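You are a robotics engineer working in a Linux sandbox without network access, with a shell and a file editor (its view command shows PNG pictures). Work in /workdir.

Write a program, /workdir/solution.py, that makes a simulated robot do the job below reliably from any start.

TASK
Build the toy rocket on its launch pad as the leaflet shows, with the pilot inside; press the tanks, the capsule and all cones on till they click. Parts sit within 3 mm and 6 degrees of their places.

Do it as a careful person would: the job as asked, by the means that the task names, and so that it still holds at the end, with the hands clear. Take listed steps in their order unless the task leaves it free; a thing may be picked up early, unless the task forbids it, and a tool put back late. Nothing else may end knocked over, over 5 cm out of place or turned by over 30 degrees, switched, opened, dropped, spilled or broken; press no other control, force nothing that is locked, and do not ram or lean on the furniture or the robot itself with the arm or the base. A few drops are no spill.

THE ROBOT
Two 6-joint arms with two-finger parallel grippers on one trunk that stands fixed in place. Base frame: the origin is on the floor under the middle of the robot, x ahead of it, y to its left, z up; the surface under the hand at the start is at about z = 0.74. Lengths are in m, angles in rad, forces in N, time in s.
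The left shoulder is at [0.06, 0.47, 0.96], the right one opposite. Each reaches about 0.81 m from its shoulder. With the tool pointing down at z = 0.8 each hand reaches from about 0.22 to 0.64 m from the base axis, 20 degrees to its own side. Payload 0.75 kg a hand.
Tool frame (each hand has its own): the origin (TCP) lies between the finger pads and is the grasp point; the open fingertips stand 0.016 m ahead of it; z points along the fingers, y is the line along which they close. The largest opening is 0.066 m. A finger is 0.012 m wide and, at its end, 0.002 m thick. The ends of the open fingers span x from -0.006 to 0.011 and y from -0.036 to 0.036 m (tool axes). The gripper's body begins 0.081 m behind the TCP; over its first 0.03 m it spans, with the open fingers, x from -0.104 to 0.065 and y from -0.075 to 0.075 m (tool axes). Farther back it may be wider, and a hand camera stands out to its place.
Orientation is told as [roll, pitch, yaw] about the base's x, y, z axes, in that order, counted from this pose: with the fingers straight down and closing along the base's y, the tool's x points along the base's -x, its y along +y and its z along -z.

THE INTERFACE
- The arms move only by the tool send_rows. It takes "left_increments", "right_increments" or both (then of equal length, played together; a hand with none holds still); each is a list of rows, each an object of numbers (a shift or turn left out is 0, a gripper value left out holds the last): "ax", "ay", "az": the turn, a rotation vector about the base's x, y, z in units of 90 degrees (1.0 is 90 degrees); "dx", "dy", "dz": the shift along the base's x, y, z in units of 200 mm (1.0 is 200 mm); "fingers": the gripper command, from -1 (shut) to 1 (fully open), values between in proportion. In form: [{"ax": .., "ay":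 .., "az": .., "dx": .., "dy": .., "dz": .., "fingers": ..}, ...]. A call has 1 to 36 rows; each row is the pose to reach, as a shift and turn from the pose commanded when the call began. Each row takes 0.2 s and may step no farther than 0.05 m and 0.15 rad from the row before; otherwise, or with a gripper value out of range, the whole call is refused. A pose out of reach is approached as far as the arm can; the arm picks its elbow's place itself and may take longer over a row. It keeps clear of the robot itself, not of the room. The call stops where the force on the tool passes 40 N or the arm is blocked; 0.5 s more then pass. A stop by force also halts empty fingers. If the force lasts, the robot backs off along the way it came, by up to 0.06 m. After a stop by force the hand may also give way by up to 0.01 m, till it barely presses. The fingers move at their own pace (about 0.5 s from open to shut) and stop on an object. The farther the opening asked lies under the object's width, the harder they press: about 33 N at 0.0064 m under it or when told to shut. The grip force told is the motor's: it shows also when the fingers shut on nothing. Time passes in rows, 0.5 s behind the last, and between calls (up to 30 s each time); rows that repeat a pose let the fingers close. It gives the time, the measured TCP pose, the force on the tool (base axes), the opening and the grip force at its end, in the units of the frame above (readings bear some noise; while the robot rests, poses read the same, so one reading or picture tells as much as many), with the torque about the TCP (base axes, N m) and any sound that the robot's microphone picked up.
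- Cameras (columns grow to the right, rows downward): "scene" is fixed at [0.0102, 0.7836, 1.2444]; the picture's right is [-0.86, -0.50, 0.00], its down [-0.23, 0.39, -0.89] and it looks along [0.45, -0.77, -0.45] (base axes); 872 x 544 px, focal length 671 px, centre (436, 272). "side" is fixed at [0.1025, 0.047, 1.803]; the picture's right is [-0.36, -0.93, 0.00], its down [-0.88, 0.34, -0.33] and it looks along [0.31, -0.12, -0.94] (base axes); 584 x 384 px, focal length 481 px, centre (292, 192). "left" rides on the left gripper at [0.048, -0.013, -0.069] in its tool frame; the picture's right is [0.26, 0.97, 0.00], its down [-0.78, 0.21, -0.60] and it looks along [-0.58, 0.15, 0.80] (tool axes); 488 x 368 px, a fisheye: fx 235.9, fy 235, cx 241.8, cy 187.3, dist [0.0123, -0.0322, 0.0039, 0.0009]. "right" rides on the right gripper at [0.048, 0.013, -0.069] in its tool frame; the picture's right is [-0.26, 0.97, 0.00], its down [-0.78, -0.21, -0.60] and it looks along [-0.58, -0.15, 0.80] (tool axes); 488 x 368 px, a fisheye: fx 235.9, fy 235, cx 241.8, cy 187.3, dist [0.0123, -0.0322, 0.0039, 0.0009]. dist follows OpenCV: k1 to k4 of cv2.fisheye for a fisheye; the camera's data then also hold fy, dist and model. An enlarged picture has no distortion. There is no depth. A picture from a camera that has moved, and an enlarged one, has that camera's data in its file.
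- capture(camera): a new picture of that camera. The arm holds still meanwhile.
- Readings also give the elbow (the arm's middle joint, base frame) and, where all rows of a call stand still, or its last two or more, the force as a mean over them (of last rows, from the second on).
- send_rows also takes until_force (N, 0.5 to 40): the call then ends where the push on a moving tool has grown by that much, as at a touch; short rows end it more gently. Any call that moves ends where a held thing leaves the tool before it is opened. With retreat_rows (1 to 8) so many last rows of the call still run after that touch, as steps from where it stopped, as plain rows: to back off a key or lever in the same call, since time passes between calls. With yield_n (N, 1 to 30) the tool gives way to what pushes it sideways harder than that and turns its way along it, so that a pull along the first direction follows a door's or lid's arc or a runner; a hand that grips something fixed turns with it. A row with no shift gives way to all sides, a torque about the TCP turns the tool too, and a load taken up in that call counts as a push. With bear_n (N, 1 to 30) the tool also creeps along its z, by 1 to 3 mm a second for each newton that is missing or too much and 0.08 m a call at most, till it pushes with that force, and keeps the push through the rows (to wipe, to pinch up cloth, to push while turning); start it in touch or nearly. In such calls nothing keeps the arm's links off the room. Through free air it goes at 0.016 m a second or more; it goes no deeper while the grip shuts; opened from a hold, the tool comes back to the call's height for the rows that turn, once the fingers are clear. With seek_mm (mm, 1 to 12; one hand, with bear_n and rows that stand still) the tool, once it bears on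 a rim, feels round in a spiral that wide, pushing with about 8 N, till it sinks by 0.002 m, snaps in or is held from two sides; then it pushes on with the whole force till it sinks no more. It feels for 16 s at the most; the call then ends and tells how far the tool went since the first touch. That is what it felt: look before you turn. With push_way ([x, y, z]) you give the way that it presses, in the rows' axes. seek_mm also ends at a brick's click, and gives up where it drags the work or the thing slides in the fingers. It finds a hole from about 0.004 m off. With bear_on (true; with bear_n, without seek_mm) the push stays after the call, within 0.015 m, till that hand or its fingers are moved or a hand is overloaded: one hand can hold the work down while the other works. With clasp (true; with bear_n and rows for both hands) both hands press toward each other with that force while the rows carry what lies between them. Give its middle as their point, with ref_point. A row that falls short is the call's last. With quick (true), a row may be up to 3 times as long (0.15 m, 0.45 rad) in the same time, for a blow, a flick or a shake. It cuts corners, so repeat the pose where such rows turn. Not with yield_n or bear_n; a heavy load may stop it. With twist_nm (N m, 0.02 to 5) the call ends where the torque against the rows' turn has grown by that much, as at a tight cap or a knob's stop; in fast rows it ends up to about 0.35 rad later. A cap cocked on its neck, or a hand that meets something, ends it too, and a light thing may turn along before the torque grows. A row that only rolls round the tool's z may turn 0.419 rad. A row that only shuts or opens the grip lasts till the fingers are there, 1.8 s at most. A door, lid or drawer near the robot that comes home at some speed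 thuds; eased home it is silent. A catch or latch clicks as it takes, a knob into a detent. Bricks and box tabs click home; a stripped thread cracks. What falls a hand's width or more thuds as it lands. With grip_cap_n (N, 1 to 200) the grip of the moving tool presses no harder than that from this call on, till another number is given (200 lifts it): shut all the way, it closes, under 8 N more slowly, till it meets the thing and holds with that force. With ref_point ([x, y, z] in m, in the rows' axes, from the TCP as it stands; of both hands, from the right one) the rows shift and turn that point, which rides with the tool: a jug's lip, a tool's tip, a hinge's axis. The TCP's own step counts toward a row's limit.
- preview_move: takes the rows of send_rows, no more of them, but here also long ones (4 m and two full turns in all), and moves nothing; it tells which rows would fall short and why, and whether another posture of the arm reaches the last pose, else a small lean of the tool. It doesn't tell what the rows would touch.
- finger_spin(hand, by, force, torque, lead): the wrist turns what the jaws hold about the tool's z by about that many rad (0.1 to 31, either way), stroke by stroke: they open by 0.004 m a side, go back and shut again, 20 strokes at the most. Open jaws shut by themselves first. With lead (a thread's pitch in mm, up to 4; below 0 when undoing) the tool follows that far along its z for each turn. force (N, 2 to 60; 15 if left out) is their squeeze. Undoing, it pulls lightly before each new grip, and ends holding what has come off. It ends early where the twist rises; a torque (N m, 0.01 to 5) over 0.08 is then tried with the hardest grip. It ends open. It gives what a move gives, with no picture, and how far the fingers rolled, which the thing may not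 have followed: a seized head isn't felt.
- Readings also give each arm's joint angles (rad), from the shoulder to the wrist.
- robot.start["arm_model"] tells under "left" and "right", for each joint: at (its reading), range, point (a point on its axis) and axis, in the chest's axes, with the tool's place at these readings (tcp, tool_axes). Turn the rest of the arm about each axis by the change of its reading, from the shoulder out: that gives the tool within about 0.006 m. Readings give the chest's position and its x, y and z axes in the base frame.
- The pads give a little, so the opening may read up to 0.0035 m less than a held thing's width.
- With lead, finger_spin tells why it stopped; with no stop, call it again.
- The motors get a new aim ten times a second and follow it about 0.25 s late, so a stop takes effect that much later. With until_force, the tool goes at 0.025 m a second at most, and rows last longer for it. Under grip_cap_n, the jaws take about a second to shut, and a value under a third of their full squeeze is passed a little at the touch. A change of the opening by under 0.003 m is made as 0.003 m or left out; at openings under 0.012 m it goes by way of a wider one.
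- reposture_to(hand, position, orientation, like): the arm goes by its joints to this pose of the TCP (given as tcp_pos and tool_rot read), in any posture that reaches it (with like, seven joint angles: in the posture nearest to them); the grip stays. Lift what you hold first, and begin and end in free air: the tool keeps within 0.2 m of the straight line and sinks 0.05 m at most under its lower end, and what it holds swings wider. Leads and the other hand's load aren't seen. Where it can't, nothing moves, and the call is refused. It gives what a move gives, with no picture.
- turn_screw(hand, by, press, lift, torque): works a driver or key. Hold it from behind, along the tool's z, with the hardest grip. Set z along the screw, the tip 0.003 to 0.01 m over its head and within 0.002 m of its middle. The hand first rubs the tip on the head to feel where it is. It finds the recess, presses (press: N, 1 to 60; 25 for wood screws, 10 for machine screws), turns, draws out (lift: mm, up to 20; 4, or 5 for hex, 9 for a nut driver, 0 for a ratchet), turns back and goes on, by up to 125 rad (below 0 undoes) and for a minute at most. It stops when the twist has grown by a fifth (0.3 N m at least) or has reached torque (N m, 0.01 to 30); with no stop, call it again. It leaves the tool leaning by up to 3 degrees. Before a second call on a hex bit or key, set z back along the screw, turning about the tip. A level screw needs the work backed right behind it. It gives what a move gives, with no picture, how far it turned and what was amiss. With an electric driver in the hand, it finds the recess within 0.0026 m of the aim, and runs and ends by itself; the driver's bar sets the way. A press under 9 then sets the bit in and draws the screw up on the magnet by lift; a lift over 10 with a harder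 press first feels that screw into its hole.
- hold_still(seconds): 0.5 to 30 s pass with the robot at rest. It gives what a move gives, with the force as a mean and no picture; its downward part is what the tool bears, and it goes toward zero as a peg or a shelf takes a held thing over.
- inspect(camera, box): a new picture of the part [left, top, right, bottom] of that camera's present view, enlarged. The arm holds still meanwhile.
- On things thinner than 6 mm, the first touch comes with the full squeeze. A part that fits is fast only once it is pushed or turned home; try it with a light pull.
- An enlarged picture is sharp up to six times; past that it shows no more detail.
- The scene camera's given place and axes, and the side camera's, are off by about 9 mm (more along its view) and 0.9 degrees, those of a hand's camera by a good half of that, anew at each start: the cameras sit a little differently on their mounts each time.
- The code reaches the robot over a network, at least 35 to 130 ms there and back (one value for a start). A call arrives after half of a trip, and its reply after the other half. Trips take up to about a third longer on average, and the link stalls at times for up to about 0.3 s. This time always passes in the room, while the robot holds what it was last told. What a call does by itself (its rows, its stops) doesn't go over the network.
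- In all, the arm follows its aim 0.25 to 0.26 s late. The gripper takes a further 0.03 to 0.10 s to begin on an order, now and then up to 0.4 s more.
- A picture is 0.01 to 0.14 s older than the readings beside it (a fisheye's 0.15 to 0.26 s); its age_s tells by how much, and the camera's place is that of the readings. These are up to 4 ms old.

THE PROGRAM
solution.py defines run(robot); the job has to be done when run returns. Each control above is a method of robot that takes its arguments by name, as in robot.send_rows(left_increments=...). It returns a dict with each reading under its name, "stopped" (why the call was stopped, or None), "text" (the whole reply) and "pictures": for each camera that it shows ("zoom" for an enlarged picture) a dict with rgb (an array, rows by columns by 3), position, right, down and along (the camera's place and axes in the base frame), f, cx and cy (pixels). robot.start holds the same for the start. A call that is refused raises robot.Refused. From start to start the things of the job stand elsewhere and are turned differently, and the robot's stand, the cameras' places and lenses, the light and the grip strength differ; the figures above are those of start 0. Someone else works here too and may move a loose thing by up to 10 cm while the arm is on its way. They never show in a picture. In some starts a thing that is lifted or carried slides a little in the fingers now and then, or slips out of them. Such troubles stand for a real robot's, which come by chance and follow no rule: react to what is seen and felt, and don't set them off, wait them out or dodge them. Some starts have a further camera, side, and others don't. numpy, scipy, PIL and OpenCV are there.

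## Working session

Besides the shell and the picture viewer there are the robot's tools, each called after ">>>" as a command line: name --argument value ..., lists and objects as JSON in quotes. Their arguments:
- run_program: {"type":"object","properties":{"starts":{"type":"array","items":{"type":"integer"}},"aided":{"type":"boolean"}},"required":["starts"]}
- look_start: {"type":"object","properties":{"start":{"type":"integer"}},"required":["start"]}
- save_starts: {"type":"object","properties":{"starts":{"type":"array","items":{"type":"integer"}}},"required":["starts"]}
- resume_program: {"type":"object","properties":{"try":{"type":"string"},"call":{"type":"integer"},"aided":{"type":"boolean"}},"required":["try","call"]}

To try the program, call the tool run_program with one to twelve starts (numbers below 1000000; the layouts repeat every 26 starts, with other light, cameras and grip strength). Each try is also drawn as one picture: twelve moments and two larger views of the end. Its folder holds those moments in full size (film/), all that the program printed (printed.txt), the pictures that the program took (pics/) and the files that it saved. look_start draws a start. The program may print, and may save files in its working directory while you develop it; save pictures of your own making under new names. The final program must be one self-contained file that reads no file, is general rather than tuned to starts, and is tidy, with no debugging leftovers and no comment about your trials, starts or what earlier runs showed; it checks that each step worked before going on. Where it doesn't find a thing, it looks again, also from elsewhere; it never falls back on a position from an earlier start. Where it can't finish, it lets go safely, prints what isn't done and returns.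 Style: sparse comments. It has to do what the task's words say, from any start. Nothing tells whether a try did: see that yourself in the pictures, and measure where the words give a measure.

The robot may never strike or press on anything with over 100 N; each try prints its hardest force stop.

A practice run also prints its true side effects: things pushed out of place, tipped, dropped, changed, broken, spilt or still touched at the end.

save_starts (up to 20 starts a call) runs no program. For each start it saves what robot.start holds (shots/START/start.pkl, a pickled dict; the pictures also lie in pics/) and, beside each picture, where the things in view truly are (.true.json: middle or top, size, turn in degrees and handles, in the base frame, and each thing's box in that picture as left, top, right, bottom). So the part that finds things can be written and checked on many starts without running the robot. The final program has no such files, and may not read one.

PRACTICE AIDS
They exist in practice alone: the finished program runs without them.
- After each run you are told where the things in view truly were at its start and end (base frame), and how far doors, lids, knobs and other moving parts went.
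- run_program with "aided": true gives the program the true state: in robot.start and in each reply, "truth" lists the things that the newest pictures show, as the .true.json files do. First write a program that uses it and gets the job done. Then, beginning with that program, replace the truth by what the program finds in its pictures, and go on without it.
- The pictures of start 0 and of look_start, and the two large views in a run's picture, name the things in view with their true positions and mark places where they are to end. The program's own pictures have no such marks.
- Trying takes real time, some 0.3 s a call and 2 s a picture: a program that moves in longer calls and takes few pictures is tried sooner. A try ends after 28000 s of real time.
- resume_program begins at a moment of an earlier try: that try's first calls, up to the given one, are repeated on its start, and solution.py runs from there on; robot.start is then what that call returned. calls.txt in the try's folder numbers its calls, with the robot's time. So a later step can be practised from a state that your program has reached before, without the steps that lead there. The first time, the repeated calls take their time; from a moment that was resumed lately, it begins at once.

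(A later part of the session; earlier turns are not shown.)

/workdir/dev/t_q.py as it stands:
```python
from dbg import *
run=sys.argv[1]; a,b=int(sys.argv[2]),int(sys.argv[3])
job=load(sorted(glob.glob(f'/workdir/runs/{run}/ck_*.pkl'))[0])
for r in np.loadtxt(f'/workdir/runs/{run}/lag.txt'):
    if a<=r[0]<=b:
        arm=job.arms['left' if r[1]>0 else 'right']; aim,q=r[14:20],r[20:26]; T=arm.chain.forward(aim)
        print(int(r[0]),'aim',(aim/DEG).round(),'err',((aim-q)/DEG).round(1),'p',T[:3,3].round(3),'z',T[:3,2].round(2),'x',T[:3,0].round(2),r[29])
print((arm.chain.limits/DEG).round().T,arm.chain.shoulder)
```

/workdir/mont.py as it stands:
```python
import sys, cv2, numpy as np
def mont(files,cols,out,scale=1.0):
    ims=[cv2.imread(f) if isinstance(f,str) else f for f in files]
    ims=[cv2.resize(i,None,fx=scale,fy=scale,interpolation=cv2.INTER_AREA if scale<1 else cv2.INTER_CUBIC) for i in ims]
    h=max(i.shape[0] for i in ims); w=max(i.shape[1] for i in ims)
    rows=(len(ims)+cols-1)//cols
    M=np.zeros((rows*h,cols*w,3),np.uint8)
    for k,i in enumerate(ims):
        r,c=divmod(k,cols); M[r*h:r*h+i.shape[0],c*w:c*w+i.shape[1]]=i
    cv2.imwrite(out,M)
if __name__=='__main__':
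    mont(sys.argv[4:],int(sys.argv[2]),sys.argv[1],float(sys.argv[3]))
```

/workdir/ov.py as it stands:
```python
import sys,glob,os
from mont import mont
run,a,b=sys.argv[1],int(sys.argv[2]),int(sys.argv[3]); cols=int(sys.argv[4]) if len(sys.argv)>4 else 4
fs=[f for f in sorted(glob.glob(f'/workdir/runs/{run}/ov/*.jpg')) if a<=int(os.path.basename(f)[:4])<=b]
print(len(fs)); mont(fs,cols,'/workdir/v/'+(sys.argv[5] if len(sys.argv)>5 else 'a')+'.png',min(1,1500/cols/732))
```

>>> run_program --starts '[23,25,27,49,51,53,40,41,42,44]'

```text
start 23: the program ran to its end; ended at 700 s after 390 calls; force stops 0; side effects: rocket booster0 is still touched; rocket booster0 does not stay where it was left; picture: runs/030_start23/film.png
truly, at the start (base frame, m): launch pad middle [0.581, 0.101, 0.768], turned -101.0 degrees; engine bell middle [0.529, 0.549, 0.756], turned 93.0 degrees; tail section middle [0.468, 0.415, 0.773], turned -90.0 degrees; rocket fin middle [0.46, -0.126, 0.777], turned -89.0 degrees; rocket fin middle [0.463, -0.246, 0.777], turned -89.0 degrees; rocket fin middle [0.512, -0.125, 0.777], turned -89.0 degrees; rocket fin middle [0.515, -0.245, 0.777], turned -89.0 degrees; side booster middle [0.64, -0.084, 0.805], turned -89.0 degrees; side booster middle [0.644, -0.284, 0.805], turned -89.0 degrees; booster yoke middle [0.6, -0.185, 0.763], turned -89.0 degrees; toy pilot middle [0.635, 0.396, 0.762], turned 2.0 degrees; fuel tank middle [0.468, 0.327, 0.774], turned -90.0 degrees; booster cone middle [0.501, -0.307, 0.761], turned -108.0 degrees; booster cone middle [0.578, -0.285, 0.761], turned -89.0 degrees; oxygen tank middle [0.641, 0.544, 0.767], turned 30.0 degrees; adapter cone middle [0.593, 0.454, 0.761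], turned 27.0 degrees
truly, at the end (base frame, m): launch pad middle [0.429, 0.054, 0.768], turned 114.0 degrees; engine bell middle [0.429, 0.054, 0.766], turned 178.0 degrees; tail section middle [0.428, 0.054, 0.803], turned 114.0 degrees; rocket fin middle [0.464, 0.041, 0.788], turned -21.0 degrees; rocket fin middle [0.415, 0.019, 0.788], turned -111.0 degrees; rocket fin middle [0.442, 0.09, 0.788], turned 69.0 degrees; rocket fin middle [0.393, 0.067, 0.788], turned 159.0 degrees; side booster middle [0.412, 0.101, 0.959], turned -30.0 degrees; side booster middle [0.446, 0.017, 0.815], turned -38.0 degrees; booster yoke middle [0.603, -0.185, 0.763], turned -89.0 degrees; toy pilot middle [0.636, 0.396, 0.762], turned 2.0 degrees; fuel tank middle [0.428, 0.054, 0.848], turned -173.0 degrees; booster cone middle [0.504, -0.307, 0.761], turned -108.0 degrees; booster cone middle [0.581, -0.285, 0.761], turned -89.0 degrees; oxygen tank middle [0.641, 0.544, 0.767], turned 30.0 degrees; adapter cone middle [0.594, 0.454, 0.761], turned 27.0 degrees
8 built; 6 troubles; nd.name} and the rocket do not show as they should")
vis.Trouble: the booster and the rocket do not show as they should

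start 25: the program ran to its end; ended at 663 s after 386 calls; force stops 0; side effects: rocket booster0 is still touched; rocket booster0 does not stay where it was left; picture: runs/030_start25/film.png
truly, at the start (base frame, m): launch pad middle [0.573, 0.097, 0.768], turned -53.0 degrees; engine bell middle [0.454, 0.5, 0.756], turned 158.0 degrees; tail section middle [0.486, 0.415, 0.773], turned -98.0 degrees; rocket fin middle [0.465, -0.112, 0.777], turned -88.0 degrees; rocket fin middle [0.469, -0.232, 0.777], turned -88.0 degrees; rocket fin middle [0.517, -0.11, 0.777], turned -88.0 degrees; rocket fin middle [0.521, -0.23, 0.777], turned -88.0 degrees; side booster middle [0.644, -0.068, 0.805], turned -88.0 degrees; side booster middle [0.65, -0.268, 0.805], turned -88.0 degrees; booster yoke middle [0.605, -0.169, 0.763], turned -88.0 degrees; toy pilot middle [0.626, 0.437, 0.762], turned 154.0 degrees; fuel tank middle [0.474, 0.328, 0.774], turned -98.0 degrees; booster cone middle [0.626, -0.315, 0.758], turned -4.0 degrees; booster cone middle [0.467, -0.306, 0.761], turned -176.0 degrees; oxygen tank middle [0.604, 0.549, 0.765], turned -167.0 degrees; adapter cone middle [0.569, 0.404, 0.761], turned -98.0 degrees
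truly, at the end (base frame, m): launch pad middle [0.436, 0.07, 0.768], turned 105.0 degrees; engine bell middle [0.436, 0.069, 0.766], turned -79.0 degrees; tail section middle [0.436, 0.07, 0.803], turned -75.0 degrees; rocket fin middle [0.469, 0.051, 0.788], turned -30.0 degrees; rocket fin middle [0.418, 0.036, 0.788], turned -120.0 degrees; rocket fin middle [0.455, 0.103, 0.788], turned 60.0 degrees; rocket fin middle [0.403, 0.088, 0.788], turned 150.0 degrees; side booster middle [0.427, 0.114, 0.954], turned -41.0 degrees; side booster middle [0.447, 0.03, 0.815], turned -42.0 degrees; booster yoke middle [0.607, -0.169, 0.763], turned -88.0 degrees; toy pilot middle [0.626, 0.437, 0.762], turned 154.0 degrees; fuel tank middle [0.436, 0.07, 0.848], turned -81.0 degrees; booster cone middle [0.627, -0.315, 0.758], turned -7.0 degrees; booster cone middle [0.47, -0.306, 0.761], turned -176.0 degrees; oxygen tank middle [0.604, 0.549, 0.765], turned -167.0 degrees; adapter cone middle [0.569, 0.404, 0.761], turned -98.0 degrees
8 built; 6 troubles; nd.name} and the rocket do not show as they should")
vis.Trouble: the booster and the rocket do not show as they should

start 27: the program ran to its end; ended at 960 s after 558 calls; force stops 0; side effects: none; picture: runs/030_start27/film.png
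truly, at the start (base frame, m): launch pad middle [0.605, 0.034, 0.768], turned -82.0 degrees; engine bell middle [0.655, 0.422, 0.756], turned -158.0 degrees; tail section middle [0.46, 0.292, 0.773], turned -82.0 degrees; rocket fin middle [0.466, -0.18, 0.777], turned -95.0 degrees; rocket fin middle [0.455, -0.3, 0.777], turned -95.0 degrees; rocket fin middle [0.517, -0.185, 0.777], turned -95.0 degrees; rocket fin middle [0.507, -0.304, 0.777], turned -95.0 degrees; side booster middle [0.648, -0.157, 0.805], turned -95.0 degrees; side booster middle [0.631, -0.357, 0.805], turned -95.0 degrees; booster yoke middle [0.598, -0.253, 0.763], turned -95.0 degrees; toy pilot middle [0.559, 0.366, 0.762], turned 41.0 degrees; fuel tank middle [0.472, 0.205, 0.774], turned -82.0 degrees; booster cone middle [0.582, -0.152, 0.761], turned -95.0 degrees; booster cone middle [0.463, -0.411, 0.755], turned -149.0 degrees; oxygen tank middle [0.537, 0.43, 0.767], turned 41.0 degrees; adapter cone middle [0.543, 0.303, 0.761], turned -82.0 degrees
truly, at the end (base frame, m): launch pad middle [0.425, -0.012, 0.768], turned 146.0 degrees; engine bell middle [0.425, -0.013, 0.766], turned -24.0 degrees; tail section middle [0.424, -0.012, 0.803], turned 146.0 degrees; rocket fin middle [0.462, -0.005, 0.788], turned 11.0 degrees; rocket fin middle [0.432, -0.05, 0.788], turned -79.0 degrees; rocket fin middle [0.417, 0.025, 0.788], turned 101.0 degrees; rocket fin middle [0.387, -0.02, 0.788], turned -169.0 degrees; side booster middle [0.391, 0.011, 0.815], turned -102.0 degrees; side booster middle [0.459, -0.035, 0.815], turned -39.0 degrees; booster yoke middle [0.425, -0.013, 0.863], turned -34.0 degrees; fuel tank middle [0.424, -0.012, 0.848], turned -57.0 degrees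; booster cone middle [0.459, -0.035, 0.881], turned -115.0 degrees; booster cone middle [0.391, 0.011, 0.881], turned 162.0 degrees; oxygen tank middle [0.424, -0.012, 0.887], turned 51.0 degrees; adapter cone middle [0.424, -0.012, 0.913], turned -57.0 degrees; crew capsule middle [0.424, -0.012, 0.935], turned -72.0 degrees
17 built; 0 troubles; ALL DONE

start 49: the program ran to its end; ended at 1012 s after 598 calls; force stops 0; side effects: none; picture: runs/030_start49/film.png
truly, at the start (base frame, m): launch pad middle [0.581, 0.101, 0.768], turned -101.0 degrees; engine bell middle [0.529, 0.549, 0.756], turned 93.0 degrees; tail section middle [0.468, 0.415, 0.773], turned -90.0 degrees; rocket fin middle [0.46, -0.126, 0.777], turned -89.0 degrees; rocket fin middle [0.463, -0.246, 0.777], turned -89.0 degrees; rocket fin middle [0.512, -0.125, 0.777], turned -89.0 degrees; rocket fin middle [0.515, -0.245, 0.777], turned -89.0 degrees; side booster middle [0.64, -0.084, 0.805], turned -89.0 degrees; side booster middle [0.644, -0.284, 0.805], turned -89.0 degrees; booster yoke middle [0.6, -0.185, 0.763], turned -89.0 degrees; toy pilot middle [0.635, 0.396, 0.762], turned 2.0 degrees; fuel tank middle [0.468, 0.327, 0.774], turned -90.0 degrees; booster cone middle [0.501, -0.307, 0.761], turned -108.0 degrees; booster cone middle [0.578, -0.285, 0.761], turned -89.0 degrees; oxygen tank middle [0.641, 0.544, 0.767], turned 30.0 degrees; adapter cone middle [0.593, 0.454, 0.761], turned 27.0 degrees
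truly, at the end (base frame, m): launch pad middle [0.431, 0.053, 0.768], turned 116.0 degrees; engine bell middle [0.431, 0.052, 0.766], turned -150.0 degrees; tail section middle [0.431, 0.053, 0.803], turned 116.0 degrees; rocket fin middle [0.467, 0.041, 0.788], turned -19.0 degrees; rocket fin middle [0.419, 0.017, 0.788], turned -109.0 degrees; rocket fin middle [0.444, 0.089, 0.788], turned 71.0 degrees; rocket fin middle [0.395, 0.066, 0.788], turned 161.0 degrees; side booster middle [0.413, 0.09, 0.815], turned -77.0 degrees; side booster middle [0.449, 0.016, 0.815], turned -35.0 degrees; booster yoke middle [0.431, 0.053, 0.863], turned -64.0 degrees; toy pilot middle [0.43, 0.052, 0.948], turned -41.0 degrees; fuel tank middle [0.431, 0.053, 0.848], turned -80.0 degrees; booster cone middle [0.413, 0.09, 0.881], turned 54.0 degrees; booster cone middle [0.449, 0.016, 0.881], turned 12.0 degrees; oxygen tank middle [0.431, 0.053, 0.887], turned -35.0 degrees; adapter cone middle [0.431, 0.053, 0.913], turned -25.0 degrees
17 built; 0 troubles; ALL DONE

start 51: the program ran to its end; ended at 777 s after 428 calls; force stops 0; side effects: rocket booster0 is still touched; rocket booster0 does not stay where it was left; picture: runs/030_start51/film.png
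truly, at the start (base frame, m): launch pad middle [0.573, 0.097, 0.768], turned -53.0 degrees; engine bell middle [0.454, 0.5, 0.756], turned 158.0 degrees; tail section middle [0.486, 0.415, 0.773], turned -98.0 degrees; rocket fin middle [0.465, -0.112, 0.777], turned -88.0 degrees; rocket fin middle [0.469, -0.232, 0.777], turned -88.0 degrees; rocket fin middle [0.517, -0.11, 0.777], turned -88.0 degrees; rocket fin middle [0.521, -0.23, 0.777], turned -88.0 degrees; side booster middle [0.644, -0.068, 0.805], turned -88.0 degrees; side booster middle [0.65, -0.268, 0.805], turned -88.0 degrees; booster yoke middle [0.605, -0.169, 0.763], turned -88.0 degrees; toy pilot middle [0.626, 0.437, 0.762], turned 154.0 degrees; fuel tank middle [0.474, 0.328, 0.774], turned -98.0 degrees; booster cone middle [0.626, -0.315, 0.758], turned -4.0 degrees; booster cone middle [0.467, -0.306, 0.761], turned -176.0 degrees; oxygen tank middle [0.604, 0.549, 0.765], turned -167.0 degrees; adapter cone middle [0.569, 0.404, 0.761], turned -98.0 degrees
truly, at the end (base frame, m): launch pad middle [0.401, 0.078, 0.768], turned 113.0 degrees; engine bell middle [0.401, 0.078, 0.766], turned -150.0 degrees; tail section middle [0.4, 0.078, 0.803], turned -67.0 degrees; rocket fin middle [0.436, 0.065, 0.788], turned -22.0 degrees; rocket fin middle [0.365, 0.093, 0.788], turned 158.0 degrees; rocket fin middle [0.414, 0.114, 0.788], turned 68.0 degrees; rocket fin middle [0.387, 0.043, 0.788], turned -112.0 degrees; side booster middle [0.383, 0.123, 0.957], turned -33.0 degrees; side booster middle [0.418, 0.041, 0.815], turned -20.0 degrees; booster yoke middle [0.606, -0.169, 0.763], turned -88.0 degrees; toy pilot middle [0.626, 0.437, 0.762], turned 154.0 degrees; fuel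 tank middle [0.4, 0.078, 0.848], turned -164.0 degrees; booster cone middle [0.626, -0.316, 0.758], turned -5.0 degrees; booster cone middle [0.468, -0.306, 0.761], turned -176.0 degrees; oxygen tank middle [0.604, 0.549, 0.765], turned -167.0 degrees; adapter cone middle [0.569, 0.404, 0.761], turned -98.0 degrees
8 built; 6 troubles; nd.name} and the rocket do not show as they should")
vis.Trouble: the booster and the rocket do not show as they should

start 53: the program ran to its end; ended at 968 s after 541 calls; force stops 0; side effects: none; picture: runs/030_start53/film.png
truly, at the start (base frame, m): launch pad middle [0.605, 0.034, 0.768], turned -82.0 degrees; engine bell middle [0.655, 0.422, 0.756], turned -158.0 degrees; tail section middle [0.46, 0.292, 0.773], turned -82.0 degrees; rocket fin middle [0.466, -0.18, 0.777], turned -95.0 degrees; rocket fin middle [0.455, -0.3, 0.777], turned -95.0 degrees; rocket fin middle [0.517, -0.185, 0.777], turned -95.0 degrees; rocket fin middle [0.507, -0.304, 0.777], turned -95.0 degrees; side booster middle [0.648, -0.157, 0.805], turned -95.0 degrees; side booster middle [0.631, -0.357, 0.805], turned -95.0 degrees; booster yoke middle [0.598, -0.253, 0.763], turned -95.0 degrees; toy pilot middle [0.559, 0.366, 0.762], turned 41.0 degrees; fuel tank middle [0.472, 0.205, 0.774], turned -82.0 degrees; booster cone middle [0.582, -0.152, 0.761], turned -95.0 degrees; booster cone middle [0.463, -0.411, 0.755], turned -149.0 degrees; oxygen tank middle [0.537, 0.43, 0.767], turned 41.0 degrees; adapter cone middle [0.543, 0.303, 0.761], turned -82.0 degrees
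truly, at the end (base frame, m): launch pad middle [0.425, -0.01, 0.768], turned 144.0 degrees; engine bell middle [0.424, -0.01, 0.766], turned -42.0 degrees; tail section middle [0.425, -0.01, 0.803], turned 144.0 degrees; rocket fin middle [0.462, -0.004, 0.788], turned 9.0 degrees; rocket fin middle [0.43, -0.048, 0.788], turned -81.0 degrees; rocket fin middle [0.419, 0.028, 0.788], turned 99.0 degrees; rocket fin middle [0.387, -0.016, 0.788], turned -171.0 degrees; side booster middle [0.392, 0.014, 0.815], turned -104.0 degrees; side booster middle [0.458, -0.034, 0.815], turned -58.0 degrees; booster yoke middle [0.425, -0.01, 0.863], turned -36.0 degrees; toy pilot middle [0.425, -0.01, 0.948], turned 46.0 degrees; fuel tank middle [0.425, -0.01, 0.848], turned -59.0 degrees; booster cone middle [0.458, -0.034, 0.881], turned -55.0 degrees; booster cone middle [0.392, 0.014, 0.881], turned 159.0 degrees; oxygen tank middle [0.425, -0.01, 0.887], turned 34.0 degrees; adapter cone middle [0.425, -0.01, 0.913], turned -148.0 degrees
17 built; 0 troubles; ALL DONE

start 40: the program ran to its end; ended at 1040 s after 595 calls; force stops 2, the hardest at 40 N; side effects: none; picture: runs/030_start40/film.png
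truly, at the start (base frame, m): launch pad middle [0.575, -0.039, 0.768], turned -77.0 degrees; engine bell middle [0.682, 0.401, 0.754], turned -10.0 degrees; tail section middle [0.482, 0.305, 0.773], turned -180.0 degrees; rocket fin middle [0.48, -0.225, 0.777], turned -101.0 degrees; rocket fin middle [0.458, -0.343, 0.777], turned -101.0 degrees; rocket fin middle [0.531, -0.235, 0.777], turned -101.0 degrees; rocket fin middle [0.509, -0.353, 0.777], turned -101.0 degrees; side booster middle [0.664, -0.221, 0.805], turned -101.0 degrees; side booster middle [0.627, -0.418, 0.805], turned -101.0 degrees; booster yoke middle [0.604, -0.312, 0.763], turned -101.0 degrees; toy pilot middle [0.663, 0.173, 0.762], turned 1.0 degrees; fuel tank middle [0.471, 0.18, 0.774], turned -91.0 degrees; booster cone middle [0.445, -0.416, 0.761], turned -96.0 degrees; booster cone middle [0.415, -0.288, 0.758], turned -119.0 degrees; oxygen tank middle [0.521, 0.388, 0.767], turned -18.0 degrees; adapter cone middle [0.556, 0.267, 0.761], turned -91.0 degrees
truly, at the end (base frame, m): launch pad middle [0.42, -0.038, 0.768], turned 146.0 degrees; engine bell middle [0.42, -0.038, 0.766], turned 138.0 degrees; tail section middle [0.42, -0.038, 0.803], turned 56.0 degrees; rocket fin middle [0.412, -0.001, 0.788], turned 101.0 degrees; rocket fin middle [0.427, -0.075, 0.788], turned -79.0 degrees; rocket fin middle [0.457, -0.03, 0.788], turned 11.0 degrees; rocket fin middle [0.382, -0.045, 0.788], turned -169.0 degrees; side booster middle [0.386, -0.015, 0.815], turned -134.0 degrees; side booster middle [0.453, -0.061, 0.815], turned -79.0 degrees; booster yoke middle [0.419, -0.038, 0.863], turned -34.0 degrees; toy pilot middle [0.42, -0.038, 0.948], turned -24.0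 degrees; fuel tank middle [0.42, -0.038, 0.848], turned -155.0 degrees; booster cone middle [0.453, -0.061, 0.881], turned -155.0 degrees; booster cone middle [0.386, -0.015, 0.881], turned 98.0 degrees; oxygen tank middle [0.42, -0.038, 0.887], turned -8.0 degrees; adapter cone middle [0.42, -0.038, 0.913], turned -172.0 degrees
17 built; 4 troubles; ALL DONE

start 41: the program ran to its end; ended at 1015 s after 564 calls; force stops 0; side effects: none; picture: runs/030_start41/film.png
truly, at the start (base frame, m): launch pad middle [0.463, -0.09, 0.768], turned -88.0 degrees; engine bell middle [0.316, 0.332, 0.756], turned -39.0 degrees; tail section middle [0.357, 0.21, 0.773], turned -82.0 degrees; rocket fin middle [0.362, -0.253, 0.777], turned -90.0 degrees; rocket fin middle [0.362, -0.373, 0.777], turned -90.0 degrees; rocket fin middle [0.414, -0.253, 0.777], turned -90.0 degrees; rocket fin middle [0.414, -0.373, 0.777], turned -90.0 degrees; side booster middle [0.542, -0.215, 0.805], turned -90.0 degrees; side booster middle [0.542, -0.415, 0.805], turned -90.0 degrees; booster yoke middle [0.5, -0.315, 0.763], turned -90.0 degrees; toy pilot middle [0.561, 0.135, 0.762], turned -90.0 degrees; fuel tank middle [0.369, 0.123, 0.774], turned -82.0 degrees; booster cone middle [0.422, -0.444, 0.761], turned 109.0 degrees; booster cone middle [0.323, -0.42, 0.761], turned 97.0 degrees; oxygen tank middle [0.502, 0.33, 0.767], turned -155.0 degrees; adapter cone middle [0.475, 0.213, 0.761], turned -71.0 degrees
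truly, at the end (base frame, m): launch pad middle [0.378, -0.032, 0.768], turned 145.0 degrees; engine bell middle [0.378, -0.032, 0.766], turned 33.0 degrees; tail section middle [0.378, -0.032, 0.803], turned 145.0 degrees; rocket fin middle [0.416, -0.026, 0.788], turned 10.0 degrees; rocket fin middle [0.385, -0.07, 0.788], turned -80.0 degrees; rocket fin middle [0.371, 0.005, 0.788], turned 100.0 degrees; rocket fin middle [0.341, -0.039, 0.788], turned -170.0 degrees; side booster middle [0.412, -0.056, 0.815], turned -17.0 degrees; side booster middle [0.345, -0.008, 0.815], turned 11.0 degrees; booster yoke middle [0.378, -0.032, 0.863], turned -35.0 degrees; toy pilot middle [0.378, -0.032, 0.948], turned -132.0 degrees; fuel tank middle [0.378, -0.032, 0.848], turned -131.0 degrees; booster cone middle [0.412, -0.056, 0.881], turned 136.0 degrees; booster cone middle [0.345, -0.008, 0.881], turned -71.0 degrees; oxygen tank middle [0.378, -0.032, 0.887], turned -143.0 degrees; adapter cone middle [0.378, -0.032, 0.913], turned -134.0 degrees
17 built; 0 troubles; ALL DONE

start 42: the program ran to its end; ended at 863 s after 497 calls; force stops 0; side effects: none; picture: runs/030_start42/film.png
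truly, at the start (base frame, m): launch pad middle [0.534, -0.004, 0.768], turned -97.0 degrees; engine bell middle [0.371, 0.379, 0.755], turned -114.0 degrees; tail section middle [0.426, 0.26, 0.773], turned -89.0 degrees; rocket fin middle [0.427, -0.25, 0.777], turned -92.0 degrees; rocket fin middle [0.423, -0.37, 0.777], turned -92.0 degrees; rocket fin middle [0.479, -0.252, 0.777], turned -92.0 degrees; rocket fin middle [0.475, -0.372, 0.777], turned -92.0 degrees; side booster middle [0.608, -0.219, 0.805], turned -92.0 degrees; side booster middle [0.601, -0.418, 0.805], turned -92.0 degrees; booster yoke middle [0.563, -0.317, 0.763], turned -92.0 degrees; toy pilot middle [0.567, 0.171, 0.762], turned 153.0 degrees; fuel tank middle [0.427, 0.172, 0.774], turned -89.0 degrees; booster cone middle [0.542, -0.216, 0.761], turned -92.0 degrees; booster cone middle [0.457, -0.461, 0.758], turned -105.0 degrees; oxygen tank middle [0.599, 0.379, 0.767], turned 136.0 degrees; adapter cone middle [0.51, 0.261, 0.761], turned -89.0 degrees
truly, at the end (base frame, m): launch pad middle [0.38, -0.026, 0.768], turned 154.0 degrees; engine bell middle [0.38, -0.026, 0.766], turned 146.0 degrees; tail section middle [0.38, -0.026, 0.803], turned 154.0 degrees; rocket fin middle [0.417, -0.014, 0.788], turned 19.0 degrees; rocket fin middle [0.393, -0.062, 0.788], turned -71.0 degrees; rocket fin middle [0.368, 0.01, 0.788], turned 109.0 degrees; rocket fin middle [0.344, -0.039, 0.788], turned -161.0 degrees; side booster middle [0.344, -0.008, 0.815], turned -133.0 degrees; side booster middle [0.418, -0.044, 0.815], turned -118.0 degrees; booster yoke middle [0.381, -0.026, 0.863], turned -26.0 degrees; toy pilot middle [0.38, -0.026, 0.948], turned 159.0 degrees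; fuel tank middle [0.38, -0.026, 0.848], turned -145.0 degrees; booster cone middle [0.418, -0.044, 0.881], turned -118.0 degrees; booster cone middle [0.344, -0.008, 0.881], turned -17.0 degrees; oxygen tank middle [0.38, -0.026, 0.887], turned 80.0 degrees; adapter cone middle [0.38, -0.026, 0.913], turned -161.0 degrees
17 built; 0 troubles; ALL DONE

start 44: the program ran to its end; ended at 494 s after 267 calls; force stops 0; side effects: none; picture: runs/030_start44/film.png
truly, at the start (base frame, m): launch pad middle [0.54, 0.047, 0.768], turned -57.0 degrees; engine bell middle [0.422, 0.408, 0.756], turned 3.0 degrees; tail section middle [0.453, 0.306, 0.773], turned -90.0 degrees; rocket fin middle [0.483, -0.173, 0.777], turned -106.0 degrees; rocket fin middle [0.45, -0.288, 0.777], turned -106.0 degrees; rocket fin middle [0.533, -0.187, 0.777], turned -106.0 degrees; rocket fin middle [0.5, -0.302, 0.777], turned -106.0 degrees; side booster middle [0.667, -0.185, 0.805], turned -106.0 degrees; side booster middle [0.612, -0.377, 0.805], turned -106.0 degrees; booster yoke middle [0.599, -0.27, 0.763], turned -106.0 degrees; toy pilot middle [0.578, 0.215, 0.762], turned 137.0 degrees; fuel tank middle [0.452, 0.218, 0.774], turned -90.0 degrees; booster cone middle [0.603, -0.167, 0.761], turned -106.0 degrees; booster cone middle [0.469, -0.359, 0.761], turned 34.0 degrees; oxygen tank middle [0.5, 0.386, 0.767], turned -149.0 degrees; adapter cone middle [0.537, 0.306, 0.761], turned -90.0 degrees
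truly, at the end (base frame, m): launch pad middle [0.434, -0.006, 0.768], turned 144.0 degrees; engine bell middle [0.434, -0.006, 0.766], turned -121.0 degrees; tail section middle [0.434, -0.006, 0.803], turned 144.0 degrees; rocket fin middle [0.472, -0.001, 0.788], turned 9.0 degrees; rocket fin middle [0.471, -0.255, 0.771], turned -10.0 degrees; rocket fin middle [0.428, 0.031, 0.788], turned 99.0 degrees; rocket fin middle [0.396, -0.012, 0.788], turned -172.0 degrees; side booster middle [0.67, -0.185, 0.805], turned -106.0 degrees; side booster middle [0.615, -0.378, 0.805], turned -106.0 degrees; booster yoke middle [0.602, -0.27, 0.763], turned -106.0 degrees; toy pilot middle [0.579, 0.215, 0.762], turned 137.0 degrees; fuel tank middle [0.453, 0.218, 0.774], turned -90.0 degrees; booster cone middle [0.606, -0.167, 0.761], turned -106.0 degrees; booster cone middle [0.472, -0.36, 0.761], turned 34.0 degrees; oxygen tank middle [0.501, 0.386, 0.767], turned -150.0 degrees; adapter cone middle [0.538, 0.306, 0.761], turned -90.0 degrees
5 built; 6 troubles; kdir/src/h_job.py", line 484, in fetch
    raise Trouble(f"no {kind.name} is in sight")
vis.Trouble: no fin is in sight
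```

```bash
cd /workdir; for s in 23 25 51; do echo "=== $s"; awk '/^== booster/{c=1} c' runs/030_start$s/log.txt | head -16 | cut -c1-150; done; echo; grep -B7 -A3 "^Trouble" runs/030_start40/log.txt | cut -c1-220; echo ==== 44; grep -B7 -A3 "^Trouble" runs/030_start44/log.txt | head -30 | cut -c1-220
```

```text
=== 23
== booster call 333 cpu 88 wall 886 mem 259
     sight booster 0.75 [ 7.9  1.2 -4.7 -0.3  0.   0. ]
     sight booster 0.77 [ 0.3  0.3 -0.2  0.1 -0.1 -0. ]
     sight booster 0.71 [ 1.  -0.9 -0.9 -0.2  0.   0. ]
     sight booster 0.72 [-0.8  0.7  0.7  0.1  0.2 -0. ]
       0.76 0.00 [  5.2   9.8 137.3   1.1  -1.2   0.4] [-1.6 -1.   1.6]
Trouble: the booster and the rocket do not show as they should.
     pad found 0.10 [-27.  -3.  13.  -1.  -2.  42.]
     pad found 0.60 [ 0. -1.  2.  1. -0.  0.]
       0.75 0.00 [  5.6   9.1 141.2   1.   -1.5   0.3] [0.5 2.5 3.4]
Trouble: the booster and the rocket do not show as they should.
     pad found 0.10 [-15.   8.  -9.  -3.  -1.  14.]
     pad found 0.60 [-0. -0.  0. -0. -0. -0.]
       0.76 0.00 [  5.9   8.2 137.1   1.1  -1.2  -0.1] [-4. -4. -1.]
Trouble: the booster and the rocket do not show as they should.
     pad found 0.10 [-26.  -0.  10.  -2.  -1.  41.]
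=== 25
== booster call 331 cpu 90 wall 817 mem 255
     plan booster 13.5 tilt 49 q [ 36.  53.  55. -14.  27.  17.]
     plan booster 13.5 tilt 49 q [ 36.  53.  55. -14.  27.  17.]
     sight booster 0.81 [ 3.3  2.3 -0.2  0.3  0.1  0. ]
     plan booster 14.8 tilt 49 q [ 36.  54.  53. -13.  28.  16.]
     sight booster 0.81 [-0.3  0.1 -0.1 -0.1  0.1  0. ]
     sight booster 0.77 [ 0.7 -0.1 -0.3  0.  -0.1 -0. ]
       0.79 0.00 [  6.8   8.4 138.7   1.1  -1.3   0.3] [-1.1 -1.3  2.2]
Trouble: the booster and the rocket do not show as they should.
     pad found 0.14 [-13.   2.   2.   1.  -2. -83.]
     pad found 0.60 [ 0. -1.  1.  1. -0. -0.]
       0.79 0.00 [  6.7   7.8 140.5   1.1  -1.3  -0.3] [1.4 2.3 3.6]
Trouble: the booster and the rocket do not show as they should.
     pad found 0.14 [-15.   3.   4.   1.  -1. -82.]
     pad found 0.59 [-0. -0.  0. -0.  0.  0.]
       0.79 0.00 [  6.8   8.4 140.3   0.9  -1.3   0.1] [0.7 2.7 3.5]
=== 51
== booster call 373 cpu 106 wall 1022 mem 255
     plan booster 12.2 tilt 49 q [ 36.  52.  56. -14.  26.  17.]
     plan booster 12.2 tilt 49 q [ 36.  52.  56. -14.  26.  17.]
     sight booster 0.80 [ 3.2  0.  -4.  -0.4  0.4 -0. ]
     plan booster 13.6 tilt 49 q [ 36.  54.  53. -13.  27.  16.]
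     sight booster 0.77 [ 0.8  0.3  0.   0.2 -0.3  0. ]
     sight booster 0.76 [ 0.1  0.1 -0.1  0.   0.  -0. ]
       0.77 0.00 [  5.5   8.3 140.8   0.5  -0.8   0.2] [2.5 2.  3.9]
Trouble: the booster and the rocket do not show as they should.
     pad found 0.11 [ -6.  15. -10.  -1.  -1.  22.]
     pad found 0.60 [ 0. -1.  2.  0. -0. -0.]
       0.77 0.00 [  6.2   9.2 139.7   0.7  -0.8   0. ] [0.9 2.  2.6]
Trouble: the booster and the rocket do not show as they should.
     pad found 0.11 [ -9.  15. -13.  -3.  -0. -67.]
     pad found 0.61 [ 0. -0. -0. -0.  0.  0.]
       0.77 0.00 [  5.    8.5 143.1   0.5  -0.9  -0.2] [0.8 2.5 3.5]

[ 0.5781 -0.0362  0.7388] 102.89484082895436 [0.1 0.1 1.7 0.6 0.3 2.  0.5]
[('bell', [684, 403]), ('tail', [485, 309]), ('fuel', [474, 184]), ('oxygen', [526, 391]), ('adapter', [559, 270]), ('capsule', [558, 182]), ('pilot', [667, 176]), ('nose', [615, 186]), ('fin', [488, -202]), ('fin', [518
== explored call 37 cpu 31 wall 151 mem 256
     move 14.3 [-0.146  0.003  0.   ] 37 0.016
     sight pad 0.07 [  8.4 -26.5  -2.4   0.3   0.1   0.1]
Trouble: the pad is not where it was.
     pad found 0.70 [ 85. -41.  -0.  -0.  -0.   3.]
     move 32.3 [-0.231  0.044  0.   ] 34 0.016
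     sight pad 0.67 [ 2.2 -0.5  0.2 -0.  -0.1 -0.1]
     sight pad 0.62 [-0.1 -0.2  0.4  0.1  0.1  0.2]
     sight pad 0.63 [-0.1  0.1 -0.2 -0.   0.  -0. ]
   [51 send_rows] stopped in row 5 (right hand): the force on the tool passed its limit at 40 N (the readings are from after the stop); the commanded pose is now the measured one
Trouble: the right arm stopped in row 5 (right hand): the force on the tool passed its limit at 40 N (the readings are from after the stop); the commanded pose is now the measured one.
     pad found 0.68 [ 2.  3.  0.  3. -5.  0.]
     move 21.4 [-0.214  0.056  0.   ] 34 0.016
     sight pad 0.67 [ 2.5 -1.   0.3 -0.2 -0.2 -0.1]
     sight pad 0.63 [0.2 0.1 0.4 0.1 0.1 0.1]
   [63 send_rows] stopped in row 6 (right hand): the force on the tool passed its limit at 40 N (the readings are from after the stop); the commanded pose is now the measured one
Trouble: the right arm stopped in row 6 (right hand): the force on the tool passed its limit at 40 N (the readings are from after the stop); the commanded pose is now the measured one.
     pad found 0.69 [ 3.  2. -0.  3. -5.  1.]
     move 14.5 [-0.196  0.066  0.   ] 34 0.016
     sight pad 0.68 [ 1.5 -0.4 -0.7 -0.1 -0.1 -0.1]
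--
     enter
       0.67 0.54 [-1.1 -0.2  7.6  0.2  0.7  0.3] [2.2 1.9 3.1]
     down
       0.64 0.54 [-1.  -0.1  0.7  0.2  0.9  0.2] [0.7 1.7 5.3]
     check [-0.5 -0.5  1.3  0.8 -0.8 -0. ] 0.48 0.67
== booster call 344 cpu 87 wall 820 mem 256
     sight booster 0.42 [-13.5 -12.5   3.2  -0.3   0.5  -0. ]
Trouble: the booster is not where it was.
     sight booster 0.74 [-1.3 -0.1 -1.6 -0.1  0.2  0. ]
     sight booster 0.71 [ 0.7  0.1  0.9  0.1 -0.2  0. ]
       0.77 0.57 [ -8.5   1.6 136.   -0.7  -0.6   1.6] [0.1 1.3 2.9]
==== 44
     present 1.8 1.8 0
     plan fin 30.2 tilt 28 q [ 15.  27. 112.  42.  36. -93.]
     plan fin 30.2 tilt 28 q [ 15.  27. 112.  42.  36. -93.]
     sight fin 0.72 [ 4.2  1.4  2.1  0.8 -1.1 -2.8]
     plan fin 30.2 tilt 28 q [ 15.  26. 114.  44.  33. -94.]
     sight fin 0.67 [-0.  -0.2  0.9  0.2 -0.2 -0. ]
   [219 send_rows] stopped in row 5 (right hand): the held thing left the tool; the commanded pose is now the measured one
Trouble: the right arm stopped in row 5 (right hand): the held thing left the tool; the commanded pose is now the measured one.
     present 1.8 1.8 0
Trouble: no fin is in sight.
     present 1.8 1.8 0
Trouble: no fin is in sight.
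     present 1.8 1.8 0
Trouble: no fin is in sight.
     present 1.8 1.8 0
Trouble: no fin is in sight.
     present 1.8 1.8 0
Trouble: no fin is in sight.
Traceback (most recent call last):
  File "solution.py", line 16, in run
    job.persist(job.add,kind,s); save(job,kind.name)
```

```bash
cd /workdir; for d in runs/02[4-9]_* runs/030_*; do [ -f $d/log.txt ] && awk -v d=$d '/^==/{last=$2} /send_rows\].*left the tool/{print d, "after",last, $1, $5}' $d/log.txt; done; ls runs | grep -E "^0(2[4-9]|30)" | sed 's/.*start//' | sort -nu | tr '\n' ' '; python - <<'E'
import cv2,numpy as np,glob
fs=sorted(glob.glob('runs/030_start40/film/*'))[1:3]+sorted(glob.glob('runs/030_start44/film/*'))[-1:]+sorted(glob.glob('runs/029_start17/film/*'))[-1:]
print(fs)
ims=[cv2.resize(cv2.imread(f),(872,545)) for f in fs]
cv2.imwrite('v/a.png',np.vstack([np.hstack(ims[:2]),np.hstack(ims[2:])]))
E
python ov.py 030_start40 46 56 3 b
```

```text
runs/024_start3 after pad [118 row
runs/024_start5 after explored [38 row
runs/028_start17 after fin [177 row
runs/029_start17 after fin [208 row
runs/030_start44 after fin [219 row
0 1 2 3 4 5 6 7 8 9 10 11 12 13 14 15 16 17 18 19 20 21 22 23 24 25 27 32 34 37 40 41 42 44 49 51 53 ['runs/030_start40/film/01_25s.png', 'runs/030_start40/film/02_103s.png', 'runs/030_start44/film/11_494s.png', 'runs/029_start17/film/11_532s.png']
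2
```

View /workdir/v/a.png

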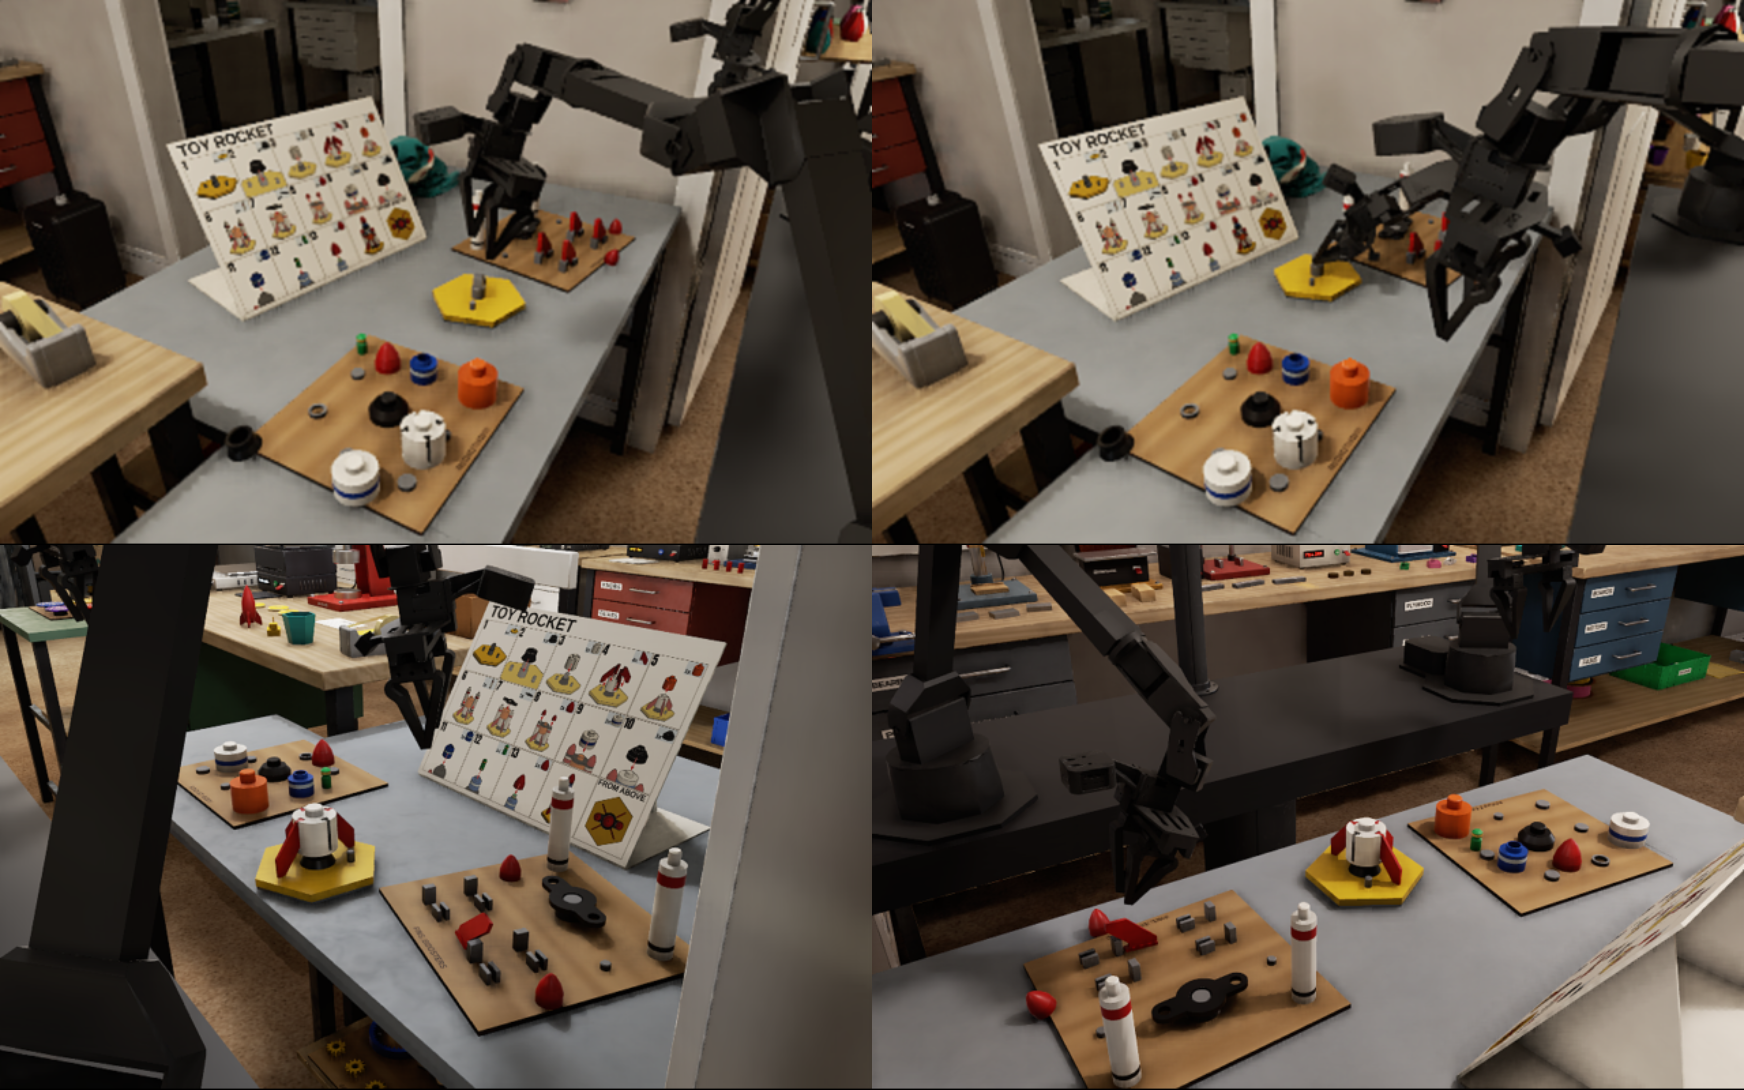

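```bash
cd /workdir/dev; python t_q.py 030_start40 44 66 | cut -c1-170; awk '$1>=49 && $1<=66 {print $1, $(NF-3), $(NF-2), $(NF-1)}' ../runs/030_start40/lag.txt; cd ..; python ov.py 030_start40 42 60 3 b
```

```text
44 aim [ 38.  58.  52. -40.  28.  54.] err [-0.5 -0.9  0.2  0.  -0.7 -0. ] p [ 0.66  -0.084  0.839] z [ 0.75  0.2  -0.64] x [-0.63 -0.12 -0.77] 0.038
46 aim [ 37.  63.  50. -44.  25.  58.] err [-0.4 -0.6 -0.1  0.2 -0.4 -0.1] p [ 0.662 -0.084  0.802] z [ 0.75  0.2  -0.63] x [-0.62 -0.12 -0.77] 0.038
48 aim [ 37.  62.  51. -44.  25.  58.] err [-0.4 -0.5 -0.2 -0.4 -0.5  0.1] p [ 0.662 -0.084  0.804] z [ 0.75  0.2  -0.63] x [-0.62 -0.12 -0.77] 0.038
50 aim [ 37.  62.  51. -44.  25.  58.] err [-0.4 -0.6 -0.2 -0.3 -0.3  0.2] p [ 0.662 -0.084  0.804] z [ 0.75  0.2  -0.63] x [-0.62 -0.12 -0.77] 0.0157
51 aim [ 38.  60.  54. -36.  31.  51.] err [0. 0. 0. 0. 0. 0.] p [ 0.641 -0.094  0.795] z [ 0.68  0.15 -0.72] x [-0.7  -0.16 -0.69] 0.0158
52 aim [ 38.  60.  54. -36.  31.  51.] err [-0.1 -0.   0.1  0.4  0.4 -0.3] p [ 0.641 -0.094  0.795] z [ 0.68  0.15 -0.72] x [-0.7  -0.16 -0.69] 0.0298
53 aim [ 38.  50.  49. -26.  43.  39.] err [ 0.  -2.7  2.4 -0.4 -0.6  0.7] p [ 0.642 -0.093  0.919] z [ 0.68  0.15 -0.71] x [-0.7  -0.16 -0.7 ] 0.0298
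55 aim [34. 32. 55. -1. 78.  3.] err [-0.4 -2.1 -0.1  0.4 -0.1 -0.4] p [ 0.523 -0.156  0.998] z [ 0.21  0.12 -0.97] x [-0.83 -0.51 -0.24] 0.0298
58 aim [ 38.  53.  62. -47.  25.  63.] err [-0.4 -0.6 -0.1 -0.  -0.2 -0. ] p [ 0.643 -0.096  0.84 ] z [ 0.75  0.19 -0.64] x [-0.63 -0.12 -0.77] 0.0378
60 aim [ 38.  58.  61. -54.  22.  69.] err [-0.4 -0.5 -0.4  0.4  0.1 -0.5] p [ 0.645 -0.096  0.803] z [ 0.75  0.19 -0.63] x [-0.62 -0.12 -0.77] 0.0378
62 aim [ 38.  58.  61. -54.  22.  69.] err [-0.3 -0.6 -0.2 -0.4 -0.   0.3] p [ 0.645 -0.096  0.803] z [ 0.75  0.19 -0.63] x [-0.62 -0.12 -0.77] 0.0157
63 aim [ 38.  55.  64. -44.  27.  59.] err [0. 0. 0. 0. 0. 0.] p [ 0.622 -0.103  0.795] z [ 0.68  0.15 -0.72] x [-0.7  -0.17 -0.7 ] 0.0158
64 aim [ 38.  55.  64. -44.  27.  59.] err [-0.  -0.1  0.5 -0.5  0.   1. ] p [ 0.622 -0.103  0.795] z [ 0.68  0.15 -0.72] x [-0.7  -0.17 -0.7 ] 0.0298
65 aim [ 38.  47.  62. -33.  34.  46.] err [ 0.  -2.   1.1 -0.2 -0.2  0.5] p [ 0.623 -0.101  0.883] z [ 0.68  0.15 -0.71] x [-0.69 -0.17 -0.7 ] 0.0298
[[-175. -104.    2. -175. -105. -175.]
 [ 175.   70.  178.  175.  126.  175.]] [ 0.06 -0.47  0.96]
50 -4.2 -0.9 4.7
51 -14.1 -11.3 3.5
52 -9.5 -7.3 3.7
53 -1.5 -1.1 -4.4
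55 11.2 8.6 2.0
58 2.5 2.1 2.0
60 2.0 2.8 1.8
62 -3.8 -3.3 3.9
63 -13.1 -9.6 3.6
64 -9.0 -7.8 2.6
65 -0.7 0.2 -4.8
6
```

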